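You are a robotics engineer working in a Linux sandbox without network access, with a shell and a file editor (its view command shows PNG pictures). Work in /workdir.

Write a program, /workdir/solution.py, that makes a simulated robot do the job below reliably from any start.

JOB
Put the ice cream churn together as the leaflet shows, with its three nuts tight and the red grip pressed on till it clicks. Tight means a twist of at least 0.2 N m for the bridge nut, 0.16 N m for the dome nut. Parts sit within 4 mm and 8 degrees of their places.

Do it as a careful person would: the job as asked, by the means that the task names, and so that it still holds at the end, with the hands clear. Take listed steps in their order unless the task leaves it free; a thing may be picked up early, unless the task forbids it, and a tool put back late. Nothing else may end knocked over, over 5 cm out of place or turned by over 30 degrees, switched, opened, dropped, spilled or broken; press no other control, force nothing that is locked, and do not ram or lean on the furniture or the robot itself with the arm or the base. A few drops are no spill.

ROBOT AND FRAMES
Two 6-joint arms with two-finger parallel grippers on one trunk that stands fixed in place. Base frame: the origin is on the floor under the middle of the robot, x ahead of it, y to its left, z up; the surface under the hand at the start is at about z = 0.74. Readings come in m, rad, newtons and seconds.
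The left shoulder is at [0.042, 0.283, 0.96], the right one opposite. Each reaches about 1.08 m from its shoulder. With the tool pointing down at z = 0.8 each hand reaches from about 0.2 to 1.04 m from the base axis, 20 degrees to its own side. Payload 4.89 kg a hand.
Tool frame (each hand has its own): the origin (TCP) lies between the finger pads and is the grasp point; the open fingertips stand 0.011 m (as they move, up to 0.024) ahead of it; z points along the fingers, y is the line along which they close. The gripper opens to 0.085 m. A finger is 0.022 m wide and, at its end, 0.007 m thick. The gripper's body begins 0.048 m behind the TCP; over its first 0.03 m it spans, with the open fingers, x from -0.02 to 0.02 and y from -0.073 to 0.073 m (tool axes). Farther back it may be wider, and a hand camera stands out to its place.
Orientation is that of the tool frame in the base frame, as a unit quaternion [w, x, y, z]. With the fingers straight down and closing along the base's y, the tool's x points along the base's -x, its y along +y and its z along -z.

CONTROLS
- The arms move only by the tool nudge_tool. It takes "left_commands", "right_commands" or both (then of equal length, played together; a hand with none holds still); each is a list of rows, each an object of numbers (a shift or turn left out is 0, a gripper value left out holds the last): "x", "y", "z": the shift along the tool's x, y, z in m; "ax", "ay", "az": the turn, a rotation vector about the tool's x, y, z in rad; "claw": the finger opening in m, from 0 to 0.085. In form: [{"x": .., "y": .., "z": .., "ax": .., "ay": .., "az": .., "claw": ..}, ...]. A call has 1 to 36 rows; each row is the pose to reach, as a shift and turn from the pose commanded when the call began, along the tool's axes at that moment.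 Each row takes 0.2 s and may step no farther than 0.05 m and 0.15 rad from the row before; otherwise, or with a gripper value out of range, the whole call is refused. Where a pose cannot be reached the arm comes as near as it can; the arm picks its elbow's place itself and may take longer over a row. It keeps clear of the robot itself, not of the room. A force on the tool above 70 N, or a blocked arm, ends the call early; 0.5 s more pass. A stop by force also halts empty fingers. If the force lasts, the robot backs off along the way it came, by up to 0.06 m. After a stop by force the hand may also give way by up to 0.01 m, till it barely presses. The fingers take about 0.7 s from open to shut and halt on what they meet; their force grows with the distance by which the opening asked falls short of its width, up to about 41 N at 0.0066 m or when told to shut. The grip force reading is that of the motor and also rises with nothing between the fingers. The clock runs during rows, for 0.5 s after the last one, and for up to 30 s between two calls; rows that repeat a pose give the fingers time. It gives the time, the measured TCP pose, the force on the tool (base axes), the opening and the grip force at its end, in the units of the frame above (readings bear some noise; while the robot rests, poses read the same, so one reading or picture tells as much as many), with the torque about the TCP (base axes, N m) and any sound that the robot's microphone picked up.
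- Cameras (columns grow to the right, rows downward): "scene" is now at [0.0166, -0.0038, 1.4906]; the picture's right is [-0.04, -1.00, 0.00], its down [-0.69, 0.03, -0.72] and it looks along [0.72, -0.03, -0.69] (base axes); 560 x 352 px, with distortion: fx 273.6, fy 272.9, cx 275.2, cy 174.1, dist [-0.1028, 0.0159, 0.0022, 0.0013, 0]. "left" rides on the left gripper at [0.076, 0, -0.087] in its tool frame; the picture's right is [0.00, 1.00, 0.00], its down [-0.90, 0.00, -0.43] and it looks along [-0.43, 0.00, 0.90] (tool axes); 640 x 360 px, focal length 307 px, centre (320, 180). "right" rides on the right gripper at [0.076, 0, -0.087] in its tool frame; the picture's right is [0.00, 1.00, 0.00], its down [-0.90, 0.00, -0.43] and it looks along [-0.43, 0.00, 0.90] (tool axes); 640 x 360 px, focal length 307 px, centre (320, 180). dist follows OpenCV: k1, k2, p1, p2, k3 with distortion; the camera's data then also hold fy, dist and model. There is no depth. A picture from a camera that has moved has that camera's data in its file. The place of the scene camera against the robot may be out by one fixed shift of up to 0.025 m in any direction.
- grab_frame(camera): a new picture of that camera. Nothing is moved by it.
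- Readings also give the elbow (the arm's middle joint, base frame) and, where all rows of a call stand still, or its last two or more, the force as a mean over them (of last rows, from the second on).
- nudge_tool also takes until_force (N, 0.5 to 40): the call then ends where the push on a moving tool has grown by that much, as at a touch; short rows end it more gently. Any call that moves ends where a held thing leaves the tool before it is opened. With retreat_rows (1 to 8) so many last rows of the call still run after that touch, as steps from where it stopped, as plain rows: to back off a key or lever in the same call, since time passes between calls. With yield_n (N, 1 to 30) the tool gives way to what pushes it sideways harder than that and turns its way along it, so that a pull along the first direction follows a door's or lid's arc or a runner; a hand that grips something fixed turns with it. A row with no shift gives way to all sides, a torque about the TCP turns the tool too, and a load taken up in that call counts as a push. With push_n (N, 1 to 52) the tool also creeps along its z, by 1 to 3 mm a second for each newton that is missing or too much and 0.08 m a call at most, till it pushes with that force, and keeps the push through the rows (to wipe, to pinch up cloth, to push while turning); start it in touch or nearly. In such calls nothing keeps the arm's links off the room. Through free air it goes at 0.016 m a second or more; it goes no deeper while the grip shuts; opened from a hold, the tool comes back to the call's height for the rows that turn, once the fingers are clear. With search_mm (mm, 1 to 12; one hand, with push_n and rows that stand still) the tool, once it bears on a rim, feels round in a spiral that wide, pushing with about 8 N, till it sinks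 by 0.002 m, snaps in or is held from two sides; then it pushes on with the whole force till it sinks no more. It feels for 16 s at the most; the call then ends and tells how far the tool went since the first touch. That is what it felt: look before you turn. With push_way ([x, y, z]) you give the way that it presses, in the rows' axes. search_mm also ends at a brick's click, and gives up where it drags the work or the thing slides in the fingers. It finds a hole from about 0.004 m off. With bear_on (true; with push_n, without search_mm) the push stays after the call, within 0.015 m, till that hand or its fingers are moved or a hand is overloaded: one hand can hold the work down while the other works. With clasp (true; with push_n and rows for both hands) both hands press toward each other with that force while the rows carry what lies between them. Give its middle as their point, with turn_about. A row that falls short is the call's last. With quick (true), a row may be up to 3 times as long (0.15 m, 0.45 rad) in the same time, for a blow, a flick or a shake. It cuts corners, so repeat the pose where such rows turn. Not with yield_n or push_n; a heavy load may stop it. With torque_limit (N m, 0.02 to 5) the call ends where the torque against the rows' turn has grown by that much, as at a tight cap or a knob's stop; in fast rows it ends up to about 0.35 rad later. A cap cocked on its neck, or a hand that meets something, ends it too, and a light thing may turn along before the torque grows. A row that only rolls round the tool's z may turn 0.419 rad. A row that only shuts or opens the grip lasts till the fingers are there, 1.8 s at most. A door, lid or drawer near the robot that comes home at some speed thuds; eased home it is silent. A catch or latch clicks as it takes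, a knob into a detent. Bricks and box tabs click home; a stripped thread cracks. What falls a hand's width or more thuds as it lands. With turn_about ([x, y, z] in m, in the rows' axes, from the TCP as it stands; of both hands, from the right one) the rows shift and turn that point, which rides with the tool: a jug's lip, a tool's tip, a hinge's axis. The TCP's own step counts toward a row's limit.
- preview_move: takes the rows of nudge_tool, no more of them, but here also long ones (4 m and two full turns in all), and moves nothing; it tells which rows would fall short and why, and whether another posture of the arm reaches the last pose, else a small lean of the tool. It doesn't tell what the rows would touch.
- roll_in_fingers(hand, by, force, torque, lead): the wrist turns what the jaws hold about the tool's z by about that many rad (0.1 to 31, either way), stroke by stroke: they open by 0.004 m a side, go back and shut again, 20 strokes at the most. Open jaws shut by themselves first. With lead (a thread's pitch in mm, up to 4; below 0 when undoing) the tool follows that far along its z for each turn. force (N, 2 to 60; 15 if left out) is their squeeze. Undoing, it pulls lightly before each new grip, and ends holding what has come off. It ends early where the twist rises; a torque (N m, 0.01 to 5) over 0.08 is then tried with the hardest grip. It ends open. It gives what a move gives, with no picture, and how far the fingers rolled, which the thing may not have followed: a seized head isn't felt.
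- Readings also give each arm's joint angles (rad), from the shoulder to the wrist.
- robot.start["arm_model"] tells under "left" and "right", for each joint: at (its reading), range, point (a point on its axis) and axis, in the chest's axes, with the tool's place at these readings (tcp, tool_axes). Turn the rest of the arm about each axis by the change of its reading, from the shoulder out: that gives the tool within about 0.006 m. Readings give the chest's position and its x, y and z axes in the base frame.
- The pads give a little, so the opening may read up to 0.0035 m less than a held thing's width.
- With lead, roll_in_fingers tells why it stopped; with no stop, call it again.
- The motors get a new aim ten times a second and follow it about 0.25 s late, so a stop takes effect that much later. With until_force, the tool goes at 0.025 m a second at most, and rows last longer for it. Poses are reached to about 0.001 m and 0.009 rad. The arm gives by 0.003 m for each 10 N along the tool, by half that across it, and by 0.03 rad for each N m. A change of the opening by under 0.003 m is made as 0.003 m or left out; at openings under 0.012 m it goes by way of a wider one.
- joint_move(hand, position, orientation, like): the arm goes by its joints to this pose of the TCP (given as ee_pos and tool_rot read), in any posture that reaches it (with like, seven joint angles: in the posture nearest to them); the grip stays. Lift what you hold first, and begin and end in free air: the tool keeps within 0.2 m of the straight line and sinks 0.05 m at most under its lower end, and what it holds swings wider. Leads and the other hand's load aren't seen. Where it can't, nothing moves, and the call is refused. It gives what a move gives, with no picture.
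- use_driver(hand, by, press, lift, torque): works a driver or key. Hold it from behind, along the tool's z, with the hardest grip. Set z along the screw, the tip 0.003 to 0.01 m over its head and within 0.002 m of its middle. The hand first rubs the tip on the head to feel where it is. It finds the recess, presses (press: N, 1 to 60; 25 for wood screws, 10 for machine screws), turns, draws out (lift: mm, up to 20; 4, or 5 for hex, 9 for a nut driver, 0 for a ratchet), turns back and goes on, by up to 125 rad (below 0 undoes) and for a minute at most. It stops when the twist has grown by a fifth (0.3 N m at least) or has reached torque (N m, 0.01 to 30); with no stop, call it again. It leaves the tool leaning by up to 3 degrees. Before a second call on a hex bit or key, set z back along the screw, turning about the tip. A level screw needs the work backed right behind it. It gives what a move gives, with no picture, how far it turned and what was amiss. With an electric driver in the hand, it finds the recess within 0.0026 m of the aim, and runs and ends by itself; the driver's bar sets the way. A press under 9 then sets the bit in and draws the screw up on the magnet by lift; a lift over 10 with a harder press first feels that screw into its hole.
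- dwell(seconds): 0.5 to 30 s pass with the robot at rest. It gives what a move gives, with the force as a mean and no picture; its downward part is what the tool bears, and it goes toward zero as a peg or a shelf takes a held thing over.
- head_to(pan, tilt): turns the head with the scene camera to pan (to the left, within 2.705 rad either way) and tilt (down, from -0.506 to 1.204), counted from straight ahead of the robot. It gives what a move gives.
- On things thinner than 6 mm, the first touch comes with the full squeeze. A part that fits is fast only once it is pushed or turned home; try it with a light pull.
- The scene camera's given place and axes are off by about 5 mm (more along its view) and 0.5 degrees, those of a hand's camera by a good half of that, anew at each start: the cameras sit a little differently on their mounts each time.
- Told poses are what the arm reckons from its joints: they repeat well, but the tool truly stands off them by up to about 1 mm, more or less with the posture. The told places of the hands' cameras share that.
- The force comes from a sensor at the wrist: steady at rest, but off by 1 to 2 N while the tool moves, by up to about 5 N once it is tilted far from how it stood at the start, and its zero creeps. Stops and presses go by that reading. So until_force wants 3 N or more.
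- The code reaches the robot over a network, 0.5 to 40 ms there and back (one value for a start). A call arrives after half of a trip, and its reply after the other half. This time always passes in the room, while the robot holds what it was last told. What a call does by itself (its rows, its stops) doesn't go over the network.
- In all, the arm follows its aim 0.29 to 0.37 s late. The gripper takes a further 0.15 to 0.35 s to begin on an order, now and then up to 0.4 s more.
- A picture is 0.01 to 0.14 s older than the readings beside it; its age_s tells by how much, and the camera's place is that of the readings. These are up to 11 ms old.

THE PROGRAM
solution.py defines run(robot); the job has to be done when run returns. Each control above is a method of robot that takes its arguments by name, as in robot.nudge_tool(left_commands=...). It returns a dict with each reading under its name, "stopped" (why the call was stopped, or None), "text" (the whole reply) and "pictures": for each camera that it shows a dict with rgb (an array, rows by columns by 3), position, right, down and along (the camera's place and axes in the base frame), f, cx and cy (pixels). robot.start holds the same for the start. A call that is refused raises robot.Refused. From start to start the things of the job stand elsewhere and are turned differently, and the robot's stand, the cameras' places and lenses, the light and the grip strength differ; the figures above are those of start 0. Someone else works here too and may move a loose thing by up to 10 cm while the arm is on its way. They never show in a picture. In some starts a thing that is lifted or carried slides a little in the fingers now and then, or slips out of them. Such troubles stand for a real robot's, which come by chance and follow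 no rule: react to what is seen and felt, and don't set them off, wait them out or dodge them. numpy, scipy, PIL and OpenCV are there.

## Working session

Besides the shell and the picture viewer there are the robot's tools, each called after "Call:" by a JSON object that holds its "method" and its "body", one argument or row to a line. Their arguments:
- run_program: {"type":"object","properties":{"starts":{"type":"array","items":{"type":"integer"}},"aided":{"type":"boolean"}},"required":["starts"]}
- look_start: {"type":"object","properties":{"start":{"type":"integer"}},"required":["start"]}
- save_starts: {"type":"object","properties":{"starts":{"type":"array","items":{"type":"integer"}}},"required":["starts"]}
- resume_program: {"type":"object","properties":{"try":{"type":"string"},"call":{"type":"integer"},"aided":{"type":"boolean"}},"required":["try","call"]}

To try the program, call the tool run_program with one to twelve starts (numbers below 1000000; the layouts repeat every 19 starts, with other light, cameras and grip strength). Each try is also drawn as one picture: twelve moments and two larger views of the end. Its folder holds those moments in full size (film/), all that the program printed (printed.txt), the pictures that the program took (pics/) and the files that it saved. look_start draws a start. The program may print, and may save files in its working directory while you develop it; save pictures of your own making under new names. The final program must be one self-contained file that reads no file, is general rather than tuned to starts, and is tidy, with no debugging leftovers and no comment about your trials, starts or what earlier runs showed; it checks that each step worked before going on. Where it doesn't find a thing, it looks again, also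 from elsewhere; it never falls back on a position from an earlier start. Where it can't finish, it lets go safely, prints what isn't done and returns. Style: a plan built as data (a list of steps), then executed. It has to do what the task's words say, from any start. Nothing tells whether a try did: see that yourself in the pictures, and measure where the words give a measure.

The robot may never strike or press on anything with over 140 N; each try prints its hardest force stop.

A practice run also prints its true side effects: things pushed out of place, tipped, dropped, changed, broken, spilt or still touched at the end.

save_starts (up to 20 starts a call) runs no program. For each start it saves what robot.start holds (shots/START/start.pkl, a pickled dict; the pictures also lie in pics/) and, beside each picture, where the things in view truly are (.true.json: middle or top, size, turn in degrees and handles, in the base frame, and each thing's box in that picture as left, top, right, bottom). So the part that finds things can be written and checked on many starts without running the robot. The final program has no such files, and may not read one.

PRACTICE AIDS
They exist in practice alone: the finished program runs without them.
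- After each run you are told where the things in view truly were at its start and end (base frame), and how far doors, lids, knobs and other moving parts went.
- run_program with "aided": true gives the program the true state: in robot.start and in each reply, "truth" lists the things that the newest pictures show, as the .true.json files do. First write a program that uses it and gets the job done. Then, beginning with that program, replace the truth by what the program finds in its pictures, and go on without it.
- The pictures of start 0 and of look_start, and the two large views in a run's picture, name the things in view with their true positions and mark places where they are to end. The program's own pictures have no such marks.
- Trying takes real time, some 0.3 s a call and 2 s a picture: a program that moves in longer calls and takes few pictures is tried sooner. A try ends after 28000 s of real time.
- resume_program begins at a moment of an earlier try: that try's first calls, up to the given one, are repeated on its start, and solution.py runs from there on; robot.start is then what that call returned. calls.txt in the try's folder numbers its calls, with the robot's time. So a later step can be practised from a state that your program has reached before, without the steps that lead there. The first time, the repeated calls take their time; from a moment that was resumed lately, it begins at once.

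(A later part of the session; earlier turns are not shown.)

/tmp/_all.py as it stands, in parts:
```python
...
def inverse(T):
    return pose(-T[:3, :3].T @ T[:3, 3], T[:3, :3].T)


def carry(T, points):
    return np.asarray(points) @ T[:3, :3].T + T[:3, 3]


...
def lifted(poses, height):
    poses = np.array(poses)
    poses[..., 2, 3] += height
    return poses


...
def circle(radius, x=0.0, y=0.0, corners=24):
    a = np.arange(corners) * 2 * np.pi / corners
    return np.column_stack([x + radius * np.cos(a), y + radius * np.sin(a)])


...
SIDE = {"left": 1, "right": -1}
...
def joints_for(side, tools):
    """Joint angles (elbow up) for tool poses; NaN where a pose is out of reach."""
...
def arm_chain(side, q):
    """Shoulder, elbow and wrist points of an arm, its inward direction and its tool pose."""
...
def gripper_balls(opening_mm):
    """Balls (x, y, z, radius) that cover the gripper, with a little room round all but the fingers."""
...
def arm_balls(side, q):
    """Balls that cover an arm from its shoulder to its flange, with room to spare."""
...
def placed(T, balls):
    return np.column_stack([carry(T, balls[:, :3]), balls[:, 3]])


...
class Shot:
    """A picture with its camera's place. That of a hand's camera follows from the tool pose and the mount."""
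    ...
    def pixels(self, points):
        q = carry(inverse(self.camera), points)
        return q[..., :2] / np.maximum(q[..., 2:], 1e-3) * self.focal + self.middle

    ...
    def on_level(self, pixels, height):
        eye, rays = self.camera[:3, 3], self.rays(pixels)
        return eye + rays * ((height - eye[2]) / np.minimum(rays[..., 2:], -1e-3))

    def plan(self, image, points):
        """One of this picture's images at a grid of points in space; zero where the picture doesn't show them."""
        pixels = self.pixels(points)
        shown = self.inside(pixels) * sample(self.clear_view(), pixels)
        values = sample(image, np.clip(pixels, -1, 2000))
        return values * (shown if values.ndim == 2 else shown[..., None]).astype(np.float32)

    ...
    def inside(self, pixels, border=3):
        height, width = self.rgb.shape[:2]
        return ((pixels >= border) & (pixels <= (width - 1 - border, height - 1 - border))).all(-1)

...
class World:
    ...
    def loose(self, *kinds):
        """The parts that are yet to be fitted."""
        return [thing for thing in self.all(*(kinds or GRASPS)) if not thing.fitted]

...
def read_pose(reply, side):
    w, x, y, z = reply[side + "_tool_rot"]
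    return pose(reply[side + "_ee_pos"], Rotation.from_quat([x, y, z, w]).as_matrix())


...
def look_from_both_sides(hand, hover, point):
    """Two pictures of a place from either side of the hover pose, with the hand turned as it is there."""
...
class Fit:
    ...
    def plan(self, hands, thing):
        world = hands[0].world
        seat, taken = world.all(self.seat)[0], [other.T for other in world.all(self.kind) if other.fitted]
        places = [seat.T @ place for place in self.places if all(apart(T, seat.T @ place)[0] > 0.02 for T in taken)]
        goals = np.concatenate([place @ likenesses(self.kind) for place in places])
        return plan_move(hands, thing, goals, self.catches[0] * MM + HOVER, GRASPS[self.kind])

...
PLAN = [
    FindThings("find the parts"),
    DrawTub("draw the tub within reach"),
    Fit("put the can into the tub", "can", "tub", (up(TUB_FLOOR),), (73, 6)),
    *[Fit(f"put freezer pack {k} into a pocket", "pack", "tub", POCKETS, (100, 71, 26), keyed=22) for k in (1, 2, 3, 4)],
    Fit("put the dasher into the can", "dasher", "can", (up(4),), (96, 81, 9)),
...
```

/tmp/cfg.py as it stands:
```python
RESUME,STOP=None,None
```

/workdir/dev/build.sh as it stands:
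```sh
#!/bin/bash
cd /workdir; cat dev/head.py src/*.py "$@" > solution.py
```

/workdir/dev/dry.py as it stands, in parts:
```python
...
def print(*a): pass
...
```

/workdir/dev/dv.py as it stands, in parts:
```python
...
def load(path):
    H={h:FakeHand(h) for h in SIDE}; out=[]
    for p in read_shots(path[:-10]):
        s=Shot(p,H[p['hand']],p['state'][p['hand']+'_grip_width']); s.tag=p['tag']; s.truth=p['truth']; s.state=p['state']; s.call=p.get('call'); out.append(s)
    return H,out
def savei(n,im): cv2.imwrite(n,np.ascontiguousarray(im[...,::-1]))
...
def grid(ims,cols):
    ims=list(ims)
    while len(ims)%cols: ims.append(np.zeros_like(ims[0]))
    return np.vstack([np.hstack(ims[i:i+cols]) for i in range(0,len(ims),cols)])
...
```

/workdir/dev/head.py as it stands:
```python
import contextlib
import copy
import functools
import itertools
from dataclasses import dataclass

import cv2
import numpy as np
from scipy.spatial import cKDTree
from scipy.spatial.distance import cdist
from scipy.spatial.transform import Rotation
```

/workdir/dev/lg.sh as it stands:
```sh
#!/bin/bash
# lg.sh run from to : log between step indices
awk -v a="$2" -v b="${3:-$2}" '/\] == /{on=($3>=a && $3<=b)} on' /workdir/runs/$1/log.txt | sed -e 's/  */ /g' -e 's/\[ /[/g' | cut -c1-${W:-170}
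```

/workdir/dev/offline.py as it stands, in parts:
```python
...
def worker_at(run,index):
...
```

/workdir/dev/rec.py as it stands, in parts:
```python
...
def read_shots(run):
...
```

```bash
cd /workdir; export OMP_NUM_THREADS=1; for s in 3 4 5 6; do W=140 dev/lg.sh 018_start63 $s $s | awk '/peck/{p++} {a=a"\n"$0} END{if(p>3||a~/TROUBLE/)print a}'; done | head -70;  for s in 3 4 5 6; do W=140 dev/lg.sh 018_start59 $s $s | awk '/peck/{p++} {a=a"\n"$0} END{if(p>3)print a}'; done
```

```text
[103] == 4 put freezer pack 2 into a pocket real 553 sim 242
[107] locate pack 0.51 0.7 [1.0027 0.2775 0.7486] 90 0.7397
[107] move left 1.4 [15, 75]
[109] pregrasp pack 0.62 [0. -0.1 -0.4 -0.8 9.7 -1.4]
[112] gripped None 43.9 44.0 [0.3 0.3 0.3 -2.4 -3.4 1. ] [0. -0.7 -0.4]
[115] TEXT nudge_tool left hand out of reach, approached as far as the arm can: row 25 (row 25: the arm would meet the robot's body; short b
[115] TROUBLE the left hand fell short of its goal
[119] hold pack 0.59 [-1.2 -0.5 -0.2 2. -9.4 3.7] firm 0.59 old 0.37
[121] set down row 11 (left): F [0.2 0.3 -0.6 -3.5 -0.7 -1.7] [-0.9 3.7 3.1]
[123] == 4 put freezer pack 2 into a pocket real 610 sim 293
[127] locate pack 0.61 0.64 [0.6409 0.1358 0.787 ] 0 0.7396
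[127] move right 0.0 [15, 15]
[130] pregrasp pack 0.67 [-0.3 0.1 0.2 -4.1 -0.8 -1.6]
[133] gripped None 43.9 44.0 [-0.4 0.5 0.5 -3.8 -1. -0.2] [0.3 -0.5 1. ]
[139] hold pack 0.72 [0.3 0.2 -0.3 -0.1 0.3 -0.2] firm 0.72 old 0.65
[139] seat tub 0.6 [-0.1 -1. 0.5 -0.1 1.4 1.9] [0.6981 -0.0228 0.7405]
[143] peck row 9 (right): F 0.1 [-0.5 0.1 0. -0.5 3.6 -4.9] [1. -0.7 1.1]
[144] hold pack 0.55 [0.4 -0.1 -0.4 0.6 -0. -1. ] firm 0.55 old 0.53
[149] confirm pack 0.61 [0.2 0.1 -0.4 -5.8 -6. -15.6]

[149] == 5 put freezer pack 3 into a pocket real 661 sim 343
[153] locate pack 0.39 0.69 [0.8029 0.5217 0.7491] 90 0.7402
[158] locate pack 0.55 0.63 [0.8584 0.527 0.7486] 90 0.7397
[158] aside pack 0 [0.67 0.54 0.74]
[160] pregrasp pack 0.54 [0. 0.1 -0.4 -7.9 5.2 -0.3]
[163] gripped None 45.6 46.0 [0.2 0.1 0.2 -1.6 -2.4 5. ] [-0.9 0.7 1.9]
[166] hold pack 0.69 [-0.4 -0.8 -0.5 6. -11.3 -2.6] firm 0.69 old 0.29
[168] set down row 12 (left): F [0.3 -0. -0.2 0.7 3.8 1.1] [-2. 5.2 8. ]
[174] locate pack 0.58 0.65 [0.8036 0.5215 0.7488] 90 0.7399
[174] move left 1.4 [45, 45]
[176] pregrasp pack 0.61 [-0.4 -0. -0.5 -1.2 -14.2 0.6]
[179] gripped None 43.9 44.0 [0.3 -0.3 0.5 -1.4 -2.7 -3.9] [-1.2 1.5 4. ]
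[186] hold pack 0.63 [1.1 -1.5 -1.2 7.9 6.1 -6.5] firm 0.63 old 0.47
[186] seat tub 0.53 [0.5 1.1 -0.2 0.8 0.6 -4.5] [0.6986 -0.0217 0.7399]
[189] peck row 33 (left): F 26.8 [0.5 -0.9 0. -5.1 -1.1 0.5] [1.6 -0.3 -0.5]
[190] hold pack 0.51 [0.8 0.3 -0.8 -2.3 4.4 1.9] firm 0.51 old 0.49
[193] peck row 6 (left): F 26.9 [-0.7 1. 0. 4.1 1.5 -0.9] [1.7 -0.2 -1.5]
[194] hold pack 0.52 [3.5 0.6 -1.1 -4.5 28. 6.5] firm 0.5 old 0.48
[197] peck row 6 (left): F 26.9 [-0.1 0.2 0. -2.6 -0.3 0.9] [1.9 -0.2 -1. ]
[198] hold pack 0.53 [3.3 0.6 -0.8 -4.6 22.6 6.8] firm 0.5 old 0.48
[201] peck row 6 (left): F 26.8 [0.8 0. 0. -2.6 -0.3 0.9] [1.5 -0.2 -1. ]
[202] hold pack 0.51 [0.8 0.2 -0.9 -1.3 5. 0.9] firm 0.51 old 0.48
[205] peck row 6 (left): F 26.6 [-0.6 0.2 0. 2.6 -0.3 -11.3] [2. 0. -1.4]
[206] hold pack 0.53 [3.5 0.5 -1. -3.5 29.4 5.5] firm 0.51 old 0.48
[209] peck row 6 (left): F 27.0 [-0.4 2.1 0. 2.2 -0.6 0.3] [1.9 -0.2 -1.8]
[210] hold pack 0.51 [3.3 0.6 -0.8 -3.9 21.7 6.2] firm 0.5 old 0.48
[213] peck row 7 (left): F 26.5 [0.8 -1.4 0. -3.4 -2.4 -11.2] [1.8 0.2 -1.6]
[214] hold pack 0.52 [0.8 0.4 -0.9 -2.4 5.6 2.3] firm 0.52 old 0.49
[217] peck row 6 (left): F 26.7 [-0.2 -1.3 0. -6.9 -2.7 14.1] [1.4 0. -1.5]
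[218] hold pack 0.51 [3.5 0.6 -1. -4.3 27.5 5.9] firm 0.51 old 0.49
[221] peck row 6 (left): F 26.5 [1.2 0.8 0. 2.6 -4.4 -10. ] [1.7 -0.2 -1.1]
[222] hold pack 0.51 [3.4 0.5 -0.9 -3.7 23.6 5.2] firm 0.48 old 0.47
[225] peck row 6 (left): F 26.9 [-1.4 1.7 0. 2.4 -2.3 15.4] [1.5 -0.2 -1.9]
[226] hold pack 0.49 [0.9 0.3 -0.9 -2. 4.9 1.8] firm 0.49 old 0.47
[233] hold pack 0.63 [0.1 0. -0.1 -0.4 -2.5 0.5] firm 0.63 old 0.63
[233] seat tub 0.54 [-0.3 -0.1 -0.1 -0.1 0.5 1.5] [0.6983 -0.0218 0.7399]
[236] peck row 33 (left): F 26.6 [0.2 -0.4 0. -4.5 -1.3 1.8] [1.5 0. -0.7]
[237] hold pack 0.52 [3.1 0.6 -0.5 -3.9 22.2 6.1] firm 0.52 old 0.5
[240] peck row 17 (left): F 1.0 [-1.5 -0.2 0. -3.7 0.4 1.5] [1.9 0.3 -1. ]
[241] hold pack 0.44 [-0.2 0. 0.1 -0.3 -0.6 0.6] firm 0.44 old 0.42
[246] confirm pack 0.47 [1.1 -0.1 -3.6 2.7 -10.5 47.2]

[128] == 6 put freezer pack 4 into a pocket real 632 sim 306
[133] locate pack 0.71 0.71 [1.0706 -0.2819 0.7491] 90 0.7402
[133] move right 1.4 [45, 45]
[135] pregrasp pack 0.66 [-0.2 -0.2 -0.1 13. 15.3 0.9]
[138] gripped None 44.1 44.0 [0.5 0.2 -0. 0.2 2.6 0.4] [0.8 -0.9 -1.3]
[145] hold pack 0.69 [0.1 0.1 1.5 -1.2 -10.5 0.1] firm 0.69 old 0.69
[145] seat tub 0.63 [0.1 0.6 1. -2.5 -2.3 0.1] [0.6046 -0.5277 0.7407]
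[148] peck row 33 (right): F 25.7 [-0.1 -0.3 0. 0.9 1.9 -3.7] [1.3 -0.7 2.7]
[149] hold pack 0.57 [0.5 0. -0.3 0. 4.3 0.8] firm 0.57 old 0.56
[152] peck row 5 (right): F 25.7 [-0.6 1.1 0. 0.9 1.9 -3.7] [1.6 -0.7 2.6]
[153] hold pack 0.57 [0.5 0. -0.3 0.1 4.1 0.8] firm 0.57 old 0.55
[156] peck row 6 (right): F 26.0 [1.4 -0. 0. 0.4 0.4 7.7] [1.5 -0.3 2.4]
[157] hold pack 0.55 [0.5 0. -0.3 0.4 4.1 0.3] firm 0.55 old 0.54
[160] peck row 6 (right): F 25.7 [0.9 -1.5 0. -2.6 -6. -0.4] [1.7 -0.8 2.2]
[161] hold pack 0.58 [0.5 0. -0.3 0. 4.5 0.7] firm 0.58 old 0.56
[164] peck row 6 (right): F 25.9 [1. 0.8 0. -2.7 -3.4 -1.5] [1.5 -0.5 2.8]
[165] hold pack 0.55 [0.5 0. -0.3 0. 4.3 0.9] firm 0.55 old 0.54
[168] peck row 17 (right): F 0.3 [-1. -1.1 0. 0.9 3. -1.1] [1.5 -0.8 2.3]
[169] hold pack 0.46 [-0. 0.3 0.3 -2.2 0.7 3. ] firm 0.46 old 0.44
[174] confirm pack 0.69 [-0.5 0.5 0.8 2.7 1.7 11.4]
```

```bash
cd /workdir; export OMP_NUM_THREADS=1; cat > /tmp/t.py <<'EOF'
exec(open('/workdir/dev/dv.py').read()); exec(open('/workdir/dev/offline.py').read())
w=worker_at('018_start63',4); h=w.hands[0]
print(open('runs/018_start63/calls.txt').read().split('\n')[112:117])
import itertools
worst=[]
for run in sorted(glob.glob('runs/018_*')):
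    m=(9,None)
    for p in read_shots(os.path.basename(run)):
        st=p['state']
        for side in SIDE:
            T=read_pose(st,side); q=np.delete(st[side+'_joint angles'],2)
            B=np.vstack([placed(T,gripper_balls(85)),arm_balls(side,q)[20:]]); r=np.hypot(B[:,0],B[:,1])-B[:,3]; i=r.argmin()
            if r[i]<m[0]: m=(round(r[i],3),B[i],p['call'])
    print(run,m)
EOF
python3 /tmp/t.py; grep -h "robot's body" runs/*/log.txt | cut -c1-200 | head; ls runs/018_start63/film
```

```text
['113 263.4 s nudge_tool', '114 265.8 s nudge_tool', '115 271.5 s nudge_tool', '116 272.6 s nudge_tool', '117 281.6 s nudge_tool']
runs/018_start53 (np.float64(0.304), array([ 0.335, -0.135,  1.106,  0.058]), 246)
runs/018_start54 (np.float64(0.232), array([ 0.287, -0.043,  1.015,  0.058]), 188)
runs/018_start55 (np.float64(0.333), array([0.386, 0.061, 1.097, 0.058]), 73)
runs/018_start58 (np.float64(0.285), array([ 0.21 , -0.271,  1.001,  0.058]), 582)
runs/018_start59 (np.float64(0.309), array([0.366, 0.024, 1.345, 0.058]), 5)
runs/018_start60 (np.float64(0.348), array([ 0.397, -0.085,  0.998,  0.058]), 604)
runs/018_start62 (np.float64(0.361), array([0.299, 0.294, 1.391, 0.058]), 48)
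runs/018_start63 (np.float64(0.361), array([0.299, 0.294, 1.393, 0.058]), 619)
runs/018_start64 (np.float64(0.309), array([ 0.313, -0.192,  1.099,  0.058]), 208)
runs/018_start65 (np.float64(0.345), array([0.392, 0.095, 1.092, 0.058]), 64)
[115] TEXT nudge_tool left hand out of reach, approached as far as the arm can: row 25 (row 25: the arm would meet the robot's body; short by 0.011 m and 0.052 rad) ['t']
00_0s.png
01_33s.png
02_116s.png
03_179s.png
04_262s.png
05_414s.png
06_576s.png
07_889s.png
08_1075s.png
09_1273s.png
10_1569s.png
11_1833s.png
```

```bash
cd /workdir; export OMP_NUM_THREADS=1; cat > /tmp/t.py <<'EOF'
exec(open('/workdir/dev/dv.py').read()); exec(open('/workdir/dev/offline.py').read())
w=worker_at('018_start63',4); h=w.hands[0]
th=min(w.world.loose('pack'),key=lambda t:np.linalg.norm(t.centre-(1.0027,.2775,.7486))); th.margin=0
mv=PLAN[4].plan(w.hands,th); hover=lifted(mv.goal@mv.grasp.at,.114); print(mv.hand.side,hover, joints_for('left',hover))
h.load=th; h.hold=inverse(mv.grasp.at)
class Stop(Exception): pass
def tr(T,claw=None):
    q=joints_for('left',T); print(T[:3,3],q); 
    for n,p in zip('base elbow w1 w2 w3'.split(),arm_chain('left',q)[0]): print('   ',n,p)
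h.travel=tr; h.snap=lambda:None
look_from_both_sides(h,hover,mv.goal[:3,3]+.08*Z)
EOF
python3 /tmp/t.py
```

```text
left [[ 0.305 -0.787  0.536  0.649]
 [-0.39  -0.617 -0.684  0.041]
 [ 0.869 -0.001 -0.495  0.963]
 [ 0.     0.     0.     1.   ]] [0.167 0.517 2.038 3.469 0.946 2.717]
[0.65  0.125 0.851] [-0.011  0.735  2.134  3.687  0.81   2.568]
    base [0.06 0.42 0.96]
    elbow [0.345 0.423 1.275]
    w1 [0.451 0.424 0.898]
    w2 [0.452 0.29  0.898]
    w3 [0.52  0.291 0.971]
[0.564 0.057 0.851] [0.163 0.722 2.268 3.903 0.943 2.714]
    base [0.06 0.42 0.96]
    elbow [0.337 0.374 1.279]
    w1 [0.395 0.365 0.892]
    w2 [0.374 0.233 0.892]
    w3 [0.434 0.223 0.971]
[0.649 0.041 0.963] [0.167 0.517 2.038 3.469 0.946 2.717]
    base [0.06 0.42 0.96]
    elbow [0.267 0.385 1.33 ]
    w1 [0.481 0.349 1.003]
    w2 [0.459 0.217 1.003]
    w3 [0.519 0.207 1.082]
```

```bash
cd /workdir; export OMP_NUM_THREADS=1; cat > /tmp/t.py <<'EOF'
exec(open('/workdir/dev/dv.py').read())
P=pickle.load(open('shots/59/start.pkl','rb')); s=Shot(P['pictures']['scene'])
print(s.on_level(np.array([[300,350.],[365,292],[510,312],[515,350]]),0.7975))
ims=[]
for p in read_shots('018_start59')+read_shots('018_start54'):
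    if p['hand']=='scene': continue
    s=Shot(p); c=np.array([0.25,0,0.8])
    if s.inside(s.pixels(c),20) and carry(inverse(s.camera),c)[2]>.2:
        im=s.rgb.copy()
        for x in (0.1,0.2,0.3):
            pts=np.linspace((x,-.6,.7975),(x,.6,.7975),61); ok=carry(inverse(s.camera),pts)[:,2]>.05
            for q in s.pixels(pts[ok]): cv2.circle(im,tuple(np.clip(q,-999,999).astype(int).tolist()),2,(255,0,255) if x==.2 else (0,255,0),-1)
        ims.append(im)
print(len(ims)); savei('v/a.png',grid(ims[::max(1,len(ims)//4)][:4],2))
EOF
python3 /tmp/t.py
```

```text
[[ 0.143 -0.232  0.797]
 [ 0.148 -0.429  0.797]
 [-0.07  -0.647  0.797]
 [-0.113 -0.577  0.797]]
6
```

View /workdir/v/a.png

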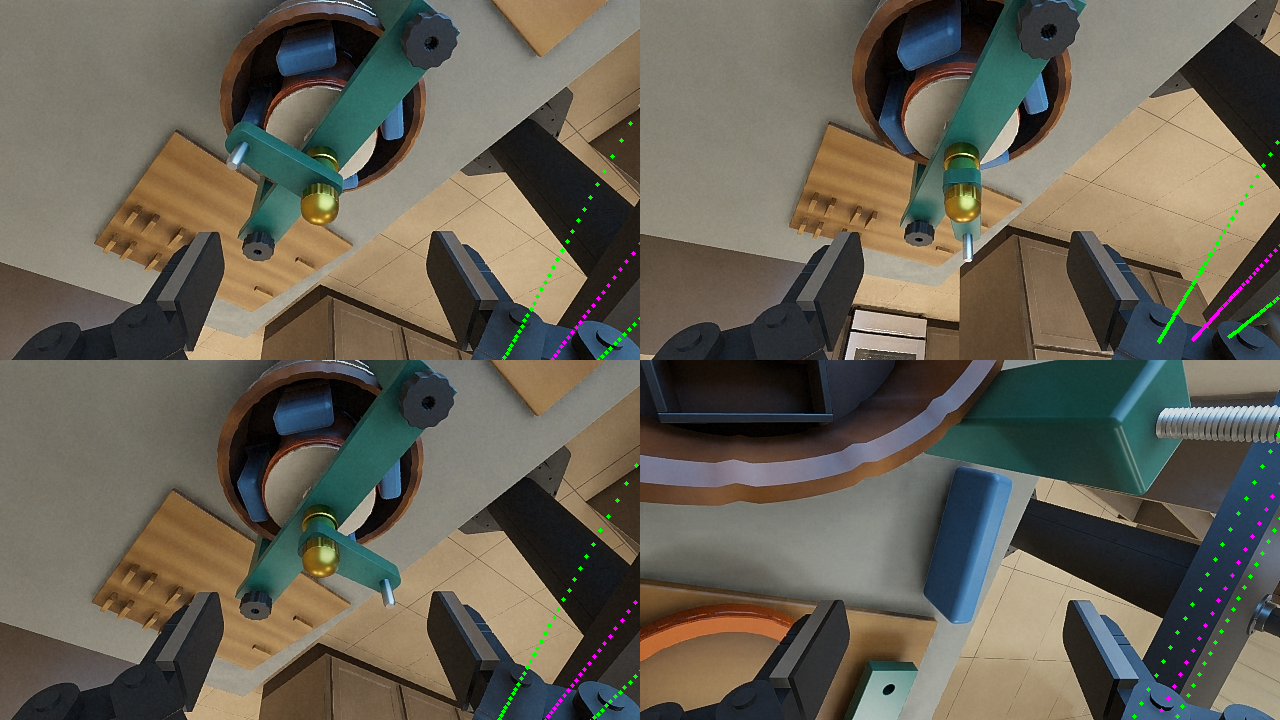

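```bash
cd /workdir; ls; wc -l src/* dev/*.py; cat dev/go.sh
```

```text
dev
old
pics
runs
shots
solution.py
src
start0
v
    93 src/10_geometry.py
   195 src/20_solids.py
    69 src/25_parts.py
   127 src/30_arm.py
   289 src/40_vision.py
   376 src/50_world.py
   202 src/60_find.py
    43 src/70_survey.py
   250 src/75_look.py
   155 src/80_grasp.py
    37 src/82_tub.py
   150 src/85_work.py
    62 src/86_crank.py
   345 src/87_steps.py
    78 src/90_plan.py
    36 dev/base0.py
    43 dev/base1.py
    43 dev/collect.py
    23 dev/cu.py
   113 dev/dims.py
    45 dev/dims2.py
    17 dev/dims3.py
    82 dev/dry.py
    76 dev/dv.py
    14 dev/ev.py
    35 dev/harness.py
    48 dev/hd.py
    12 dev/head.py
    45 dev/kin.py
   192 dev/lib0.py
    40 dev/mock.py
    14 dev/mont.py
    52 dev/offline.py
    33 dev/rec.py
    17 dev/stat.py
     2 dev/sub.py
    20 dev/sv.py
    17 dev/t1.py
    13 dev/t2.py
    25 dev/t3.py
    11 dev/tr.py
  3539 total
#!/bin/bash
# go.sh [resume state file or -] [stop]
cd /workdir; python3 -c "
import sys,pickle
r=sys.argv[1] if len(sys.argv)>1 and sys.argv[1]!='-' else None
open('/tmp/cfg.py','w').write('RESUME,STOP=%r,%r\n'%(r and '/workdir/'+r,int(sys.argv[2]) if len(sys.argv)>2 else None))
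if r: print('call',pickle.load(open(r,'rb'))['call'])" "$@"
dev/build.sh /tmp/cfg.py dev/rec.py dev/harness.py; python3 -c "import runpy;runpy.run_path('solution.py')"; python3 -m pyflakes solution.py 2>/dev/null | head
```

```bash
cd /workdir; cat src/90_plan.py src/87_steps.py
```

```text
# ----------------------------------------------------------------------------- the plan


def up(height, x=0.0):
    return shift(x * MM, 0, height * MM)


POCKETS = tuple(pocket_place(k, TUB_FLOOR) for k in range(4))
STUDS = (up(149.8, POST_SPAN), up(149.8, -POST_SPAN))
ACROSS = (up(157) @ turn(Z, np.pi / 2), up(157) @ turn(Z, -np.pi / 2))
PLAN = [
    FindThings("find the parts"),
    DrawTub("draw the tub within reach"),
    Fit("put the can into the tub", "can", "tub", (up(TUB_FLOOR),), (73, 6)),
    *[Fit(f"put freezer pack {k} into a pocket", "pack", "tub", POCKETS, (100, 71, 26), keyed=22) for k in (1, 2, 3, 4)],
    Fit("put the dasher into the can", "dasher", "can", (up(4),), (96, 81, 9)),
    Fit("put the rim ring on the can", "ring", "can", (up(91),), (90, 9)),
    Fit("put the lid on the ring", "lid", "ring", (up(9),), (81, 71, 61, 3), over_shaft=True),
    Fit("put the bridge on the studs", "bridge", "tub", (up(POST_TOP),), (55, 35, 21), keyed=POST_SPAN),
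    Fit("put a bridge nut on its stud", "nut", "tub", STUDS, (10.5,), rest=5.5, give=1.5, threaded=True),
    Tighten("tighten that bridge nut", "nut", twist=0.3, height=7.5),
    Fit("put the other bridge nut on its stud", "nut", "tub", STUDS, (10.5,), rest=5.5, give=1.5, threaded=True),
    Tighten("tighten the other bridge nut", "nut", twist=0.3, height=7.5),
    Fit("put the bush into the bridge", "bush", "bridge", (up(1.8),), (53, 44, 33, 8), over_shaft=True),
    Fit("put the spacer on the shaft", "spacer", "dasher", (up(143.8),), (33, 24, 13)),
    Fit("put the crank on the shaft's square", "crank", "dasher", ACROSS, (20, 10), keyed=5),
    Fit("put the dome nut on the shaft", "dome", "dasher", (up(168.6),), (9,), rest=6.6, give=1, threaded=True),
    Tighten("tighten the dome nut", "dome", twist=0.24, height=2, on_shaft=True),
    SwingAcross("swing the crank across the bridge"),
    Fit("put the red grip on the crank's pin", "grip", "crank", (up(11.6, -CRANK_THROW),), (21.5,), rest=3, give=8),
    Press("press the red grip on till it clicks", "grip", forces=(18, 30, 42, 52)),
]
TRIES = 7


def set_up(robot):
    world = World()
    hands = [Hand(robot, side, world) for side in SIDE]
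    hands[0].other, hands[1].other = hands[::-1]
    return Eyes(robot, world, hands)


def attempt(robot, action, *arguments):
    """Do something. Returns the trouble that there was, or None."""
    try:
        action(*arguments)
    except (Trouble, robot.Refused) as trouble:
        print(f"Trouble: {trouble}")
        log("TROUBLE", trouble)
        return trouble
    return None


def carry_out(robot, eyes, steps):
    """Work through the steps, trying each again after trouble. Returns those that are left undone."""
    at, failures = 0, [0] * len(steps)
    while at < len(steps) and failures[at] < TRIES:
        log("STEP", steps[at])
        trouble = attempt(robot, steps[at].do, eyes)
        if trouble is None:
            at += 1
            continue
        failures[at] += 1
        at -= isinstance(trouble, Setback)
        if all(attempt(robot, recover, eyes.hands) for _ in range(3)):
            break
    return steps[at:]


def run(robot):
    eyes = set_up(robot)
    undone = carry_out(robot, eyes, PLAN)
    for hand in eyes.hands:
        attempt(robot, hand.park)
    if undone:
        print("Not done: " + "; ".join(step.name for step in undone) + ".")
    else:
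        print("The churn is put together.")
# ----------------------------------------------------------------------------- the kinds of step

HOVER, PECKS = 0.014, 10


@dataclass(frozen=True)
class FindThings:
    name: str

    def do(self, eyes):
        eyes.survey()


@dataclass(frozen=True)
class DrawTub:
    """Slide the tub to within handy reach, then measure it and the cameras from close by."""
    name: str

    def do(self, eyes):
        world, tub = eyes.world, eyes.world.all("tub")[0]
        goal = tub_place(world, tub)
        if apart(goal, tub.T)[0] > 0.02:
            lane = np.vstack([carry(T, tub.shape.skin) for T in straight(tub.T, goal, 0.01)])
            for thing in world.loose():
                if gap_from_above(thing.skin, lane) < 0.01 and not clear_away(eyes, thing, lane):
                    raise Trouble(f"the {thing.kind} is in the tub's way")
            self.tow(eyes, tub, goal)
        eyes.measure_tub()

    def tow(self, eyes, tub, goal):
        shots = eyes.locate(tub)
        tub.margin = 0
        goal = pose(goal[:3, 3], tub.T[:3, :3])
        move = plan_move(eyes.hands, tub, goal[None], 0.0, towing_grasps(tub, goal[:3, 3] - tub.T[:3, 3]))
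        if not move:
            raise Trouble("no grasp on the tub is in reach")
        hand = move.hand
        grip(tub, move, shots)
        try:
            stopped = hand.line(moved(hand.aim, (goal[:3, 3] - tub.T[:3, 3]) * (1, 1, 0)), 0.008)
            log("towed", stopped, hand.force)
        finally:
            let_go(hand, move.grasp.width + 0.016)
        if stopped:
            raise Trouble(f"the tub does not slide: {stopped}")


class Hole:
    """Where a hole may be, given the spots that were tried: offsets along x, along y and round the part's rim."""

    def __init__(self, random, sight, keyed):
        """The hole is least surely placed along the camera's line of sight."""
        errors = random.normal(size=(1500, 3)) * (1, 1, 0.7 * bool(keyed)) + random.normal(size=(1500, 1)) * sight * (1.5, 1.5, 0)
        self.spots = errors * random.choice((0.7, 1.2, 2.0), (1500, 1)) * MM
        self.odds = np.ones(len(self.spots))

    def chances(self, tried):
        return np.exp(-(cdist(np.reshape(tried, (-1, 3)), self.spots) / (1.0 * MM)) ** 3)

    def missed(self, spot):
        self.odds *= 1 - 0.9 * self.chances(spot)[0]

    def likeliest(self):
        return self.spots[(self.chances(self.spots) @ self.odds).argmax()]


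def look_from_both_sides(hand, hover, point):
    """Two pictures of a place from either side of the hover pose, with the hand turned as it is there."""
    camera, shots = hover @ hand.mount, []
    for side in (1, -1):
        tools = [moved(hover, point - carry(camera, (side * aside, down, distance)))
                 for distance in np.arange(0.14, 0.36, 0.02) for aside in (0.055, 0.035) for down in (0.0, -0.03, 0.03)]
        tool = next((T for T in tools if np.isfinite(strain(hand.side, T)) and hand.room(T) > 0.012), None)
        if tool is not None:
            hand.travel(tool)
            shots.append(hand.snap())
    hand.travel(hover)
    return shots if len(shots) == 2 else shots + [hand.snap()]


@dataclass(frozen=True)
class Fit:
    """Put a part at one of its places on a seat. On its way down it may catch at the given heights (mm) over that place.
    It comes to rest at `rest`, or up to `give` higher. One that must be turned right to go in is keyed at that radius."""
    name: str
    kind: str
    seat: str
    places: tuple
    catches: tuple
    rest: float = 0.0
    give: float = 0.0
    keyed: float = 0.0
    over_shaft: bool = False
    threaded: bool = False

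    def do(self, eyes):
        thing, move = self.fetch(eyes)
        hand, seat = move.hand, eyes.world.all(self.seat)[0]
        within = inverse(seat.T) @ move.goal
        sight = unit(move.goal[:3, 3] - (move.goal @ move.grasp.at @ hand.mount)[:3, 3])
        holes = {catch: Hole(hand.random, sight, self.keyed) for catch in self.catches}
        eyes.world.sounds.clear()
        for _ in range(4):
            goal, mouth = self.line_up(eyes, hand, within)
            if self.lower(hand, goal, mouth, holes):
                break
            hand.go(straight(hand.aim, lifted(hand.aim, goal[2, 3] + self.catches[0] * MM + HOVER - thing.T[2, 3]), 0.006))
        else:
            raise Trouble(f"the {self.kind} does not go into its place")
        let_go(hand, move.grasp.width + 0.007)
        middle = pose(thing.shape.centre)
        thing.home = seat.T @ min(self.places, key=lambda T: apart(T @ middle, within @ middle)[0])
        thing.fitted = eyes.sits(hand, thing, lifted(thing.home, self.rest * MM), self.give * MM)
        if not thing.fitted:
            raise Trouble(f"the {self.kind} does not sit in its place")

    def plan(self, hands, thing):
        world = hands[0].world
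        seat, taken = world.all(self.seat)[0], [other.T for other in world.all(self.kind) if other.fitted]
        places = [seat.T @ place for place in self.places if all(apart(T, seat.T @ place)[0] > 0.02 for T in taken)]
        goals = np.concatenate([place @ likenesses(self.kind) for place in places])
        return plan_move(hands, thing, goals, self.catches[0] * MM + HOVER, GRASPS[self.kind])

    def plan_regrasp(self, hands, thing):
        """A move after which a part can be fitted, even if it ends a little off; else one that lays it down otherwise."""
        def fits_from(T):
            for off in (shift(0.01, 0.005) @ about(T[:3, 3], turn(Z, 0.05)), shift(0.003, -0.005) @ about(T[:3, 3], turn(Z, -0.05))):
                with thing.as_if_at(off @ T):
                    if not self.plan(hands, thing):
                        return False
            return True

        return (plan_aside(hands, thing, fits_from)
                or plan_aside(hands, thing, lambda T: lean(T) < 2 and not alike(self.kind, T, thing.T)))

    def make_room(self, eyes, thing):
        """Clear away what keeps the hands from a part: the thing that alone does so, else the nearest."""
        def frees(other, T):
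            with other.as_if_at(T):
                return bool(self.plan(eyes.hands, thing) or plan_aside(eyes.hands, thing, lambda T: True))

        others = sorted(((gap_from_above(other.skin, thing.skin), other) for other in eyes.world.loose() if other is not thing), key=first)
        return (any(frees(other, lifted(other.T, -1)) and clear_away(eyes, other, thing.skin, functools.partial(frees, other))
                    for gap, other in others if gap < 0.3)
                or any(clear_away(eyes, other, thing.skin) for gap, other in others if gap < 0.1))

    def fetch(self, eyes):
        """Take a part in a grasp with which it can be fitted. Where there is none, lay it down anew or make room."""
        hands = eyes.hands
        loose = sorted(eyes.world.loose(self.kind) or [eyes.hunt(self.kind)], key=lambda t: (not t.lost, t.fetched, lean(t.T)))
        thing = next((thing for thing in loose if len(loose) == 1 or thing.lost or self.plan(hands, thing)), loose[0])
        thing.fetched += 1
        for _ in range(5):
            shots = eyes.locate(thing)
            thing.margin = 0
            if move := self.plan(hands, thing):
                log("move", move.hand.side, move.grasp.cost, [round(np.degrees(angle_between((T @ move.grasp.at)[:3, 2], -Z))) for T in (move.start, move.goal)])
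                take(thing, move, shots)
                return thing, move
            if move := self.plan_regrasp(hands, thing):
                put_aside(thing, move, shots)
            elif not self.make_room(eyes, thing):
                break
        raise Trouble(f"no grasp on the {self.kind} was found")

    def line_up(self, eyes, hand, within):
        """Measure the held part and its seat. Returns the part's goal and the place where it first meets the work."""
        thing, seat = hand.load, eyes.world.all(self.seat)[0]
        goal, entry = seat.T @ within, self.catches[0] * MM
        shots = look_from_both_sides(hand, lifted(goal @ inverse(hand.hold), entry + HOVER), goal[:3, 3] + 0.8 * entry * Z)
        check_hold(hand, shots)
        for shot in shots:
            shot.screens = [(thing.shape, shot.tool @ hand.hold)]
        eyes.remeasure(seat, shots, [thing])
        goal = seat.T @ within
        goal = frame(goal[:3, 3], goal[:3, 2] if self.seat == "crank" else Z * np.sign(goal[2, 2]), goal[:3, 0])
        mouth = goal[:3, 3]
        if self.over_shaft:
            dasher = eyes.world.all("dasher")[0]
            eyes.remeasure(dasher, shots, [thing])
            mouth = carry(dasher.T, (0, 0, SHAFT_TOP * MM))
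        if hand.room([lifted(goal @ inverse(hand.hold), rise) for rise in (0, entry / 2, entry)], loaded=False) < -1.5 * MM:
            raise Trouble(f"the {self.kind} has slid too far in the fingers")
        return goal, mouth

    def heights(self, top):
        """The heights of a part on its way down, in short steps wherever it may meet something."""
        heights = [top]
        while heights[-1] > (self.rest - 4) * MM:
            near = any(-4 * MM < heights[-1] - catch * MM < 7 * MM for catch in (*self.catches, self.rest))
            heights.append(heights[-1] - (1.3 * MM if near else 5 * MM))
        return heights[1:]

    def lower(self, hand, goal, mouth, holes):
        """Bring a held part down on its place. Where it catches, lift it a little and try close by. A nut sinks so little
        onto its thread that it first feels for the stud's top, off centre."""
        thing, entry, rim = hand.load, self.catches[0] * MM, (self.keyed or 1e9) * MM
        offset = 3.5 * MM * self.threaded * unit(hand.aim[:3, 1] * (1, 1, 0))
        top, highest = entry + 5 * MM, -np.inf
        seated = (self.rest + self.give + np.clip((self.catches[-1] - self.rest - self.give) / 2, 2.5, 4)) * MM

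        def part_at(height, offset):
            toward_mouth = (mouth - goal[:3, 3]) * ramp(height, entry - 0.032, entry - 0.022)
            return nudged(goal, np.r_[toward_mouth[:2] + offset[:2], height, 0, 0, offset[2] / rim])

        def tool_at(height):
            return part_at(height, offset) @ inverse(hand.hold)

        hand.line(tool_at(entry + HOVER), 0.01)
        for peck in range(PECKS):
            hand.line(tool_at(top), 0.003, until_force=TOUCH)
            stopped = hand.play([tool_at(height) for height in self.heights(top)], until_force=TOUCH)
            log("peck", stopped, round((thing.T[2, 3] - goal[2, 3]) * 1e3, 1), step_between(part_at(thing.T[2, 3] - goal[2, 3], np.zeros(3)), thing.T) * 1e3, hand.force)
            check_hold(hand, [hand.snap()], gain=1.15)
            height = thing.T[2, 3] - goal[2, 3]
            miss, highest = step_between(part_at(height, np.zeros(3)), thing.T), max(highest, height)
            sunk = not self.threaded or height < highest - 0.5 * (entry - self.rest * MM)
            if sunk and height < seated and np.linalg.norm(miss[3:5]) < 0.1:
                return True
            hole = holes[min(self.catches, key=lambda catch: abs(catch * MM - height))]
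            hole.missed((*miss[:2], miss[5] * self.keyed * MM))
            offset = np.zeros(3) if self.threaded and not peck else hole.likeliest()
            top = max(height, highest * self.threaded) + 3 * MM
            hand.play([lifted(hand.aim, top - height)])
        return False


def straight_down_on(hands, thing, height, opening):
    """For each hand that has one, handiest first: a pose straight down with the fingertips at a height over a part."""
    tip = carry(thing.T, (0, 0, height))
    tools = np.array([moved(turn(Z, yaw) @ DOWN, tip + tip_ahead(opening) * Z) for yaw in np.arange(24) * np.pi / 12])
    options = [(cost, hand, tool) for hand in hands
               for cost, tool in zip(strain(hand.side, tools) + strain(hand.side, lifted(tools, APPROACH)), tools)]
    found = {}
    for cost, hand, tool in sorted(options, key=first):
        if np.isfinite(cost) and hand not in found and hand.room([lifted(tool, up) for up in (0, 0.02, APPROACH)], opening, [thing]) > 0:
            found[hand] = tool
    if not found:
        raise Trouble(f"no hand gets straight down on the {thing.kind}")
    return list(found.items())


def next_to_fasten(world, kind):
    return next(thing for thing in world.all(kind) if thing.fitted and not thing.fast)


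def is_home(eyes, hand, thing):
    """Whether a part that was being fastened is seen at its final place."""
    home = eyes.sits(hand, thing, thing.home)
    if thing.lost:
        thing.fitted = False
        raise Setback(f"the {thing.kind} has come off")
    return home


@dataclass(frozen=True)
class Tighten:
    """Screw a nut home with the given twist (N m). The fingertips come to a height (mm) over its foot. For a nut on the
    shaft, the other hand keeps the crank from turning along."""
    name: str
    kind: str
    twist: float
    height: float
    on_shaft: bool = False

    def do(self, eyes):
        thing, opening = next_to_fasten(eyes.world, self.kind), GRASPS[self.kind][0].width + 0.012
        screwers = straight_down_on(eyes.hands, thing, self.height * MM, opening)
        (hand, tool), steadied = screwers[0], contextlib.nullcontext()
        if self.on_shaft:
            crank = eyes.measure_crank()
            swing, hand, tool, fork = plan_steadying(crank, screwers)
            log("steady", swing, hand.side, fork[:3, 2])
            if swing:
                swing_crank(eyes, crank, swing)
            steadied = pin_forked(hand.other, fork)
        with steadied:
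            tight = self.screw(eyes, hand, tool, thing, opening)
        thing.fast = is_home(eyes, hand, thing) and tight
        if not thing.fast:
            raise Trouble(f"the {self.kind} did not come tight")

    def screw(self, eyes, hand, tool, thing, opening):
        hand.travel(lifted(tool, APPROACH), opening)
        before = thing.T
        if eyes.remeasure(thing, look_from_both_sides(hand, hand.aim, thing.centre)) < 0.8 * SURE[self.kind]:
            return False
        tool = moved(tool, (thing.T[:3, 3] - before[:3, 3]) * (1, 1, 0))
        hand.line(lifted(tool, 0.02), 0.006)
        try:
            if hand.line(tool, 0.003, until_force=TOUCH):
                raise Trouble(f"the fingers do not get round the {self.kind}")
            for _ in range(5):
                reply = hand.robot.roll_in_fingers(hand=hand.side, by=14, force=30, torque=self.twist, lead=1.0)
                hand.take_reply(reply)
                log("rolled", extras(reply), step_between(tool, hand.tool) * 1e3, hand.force)
                if reply["stopped"]:
                    break
        finally:
            let_go(hand, opening)
        return "torque asked" in (reply["stopped"] or "")


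@dataclass(frozen=True)
class SwingAcross:
    """Swing the crank till it stands square to the bridge."""
    name: str

    def do(self, eyes):
        crank, bridge = eyes.measure_crank(), eyes.world.all("bridge")[0]
        for _ in range(4):
            off = wrap(heading(bridge.T) + np.pi / 2 - heading(crank.T), np.pi)
            if abs(off) < 0.045:
                return
            swing_crank(eyes, crank, off + np.sign(off) * 0.025)
        raise Trouble("the crank does not stay across the bridge")


@dataclass(frozen=True)
class Press:
    """Press a part home with the shut fingers, with one force (N) after another, till it clicks."""
    name: str
    kind: str
    forces: tuple

    def do(self, eyes):
        thing = next_to_fasten(eyes.world, self.kind)
        hand, tool = straight_down_on(eyes.hands, thing, thing.shape.points[:, 2].max(), 0.0)[0]

        def clicked():
            return any("snap" in sound or "click" in sound for sound in eyes.world.sounds)

        hand.travel(lifted(tool, APPROACH), 0.0)
        touched = hand.line(lifted(tool, 0.008), 0.006, until_force=TOUCH) or hand.line(lifted(tool, -0.012), 0.0013, until_force=TOUCH)
        log("touched", touched, step_between(tool, hand.tool) * 1e3)
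        for force in self.forces:
            if touched and not clicked():
                hand.play([hand.aim] * 12, push_n=force)
                log("pressed", force, step_between(tool, hand.tool) * 1e3, hand.force, extras(hand.reply))
        hand.line(lifted(tool, APPROACH), 0.01)
        thing.fast = is_home(eyes, hand, thing) and clicked()
        if not thing.fast:
            raise Trouble(f"the {self.kind} did not click home")
```

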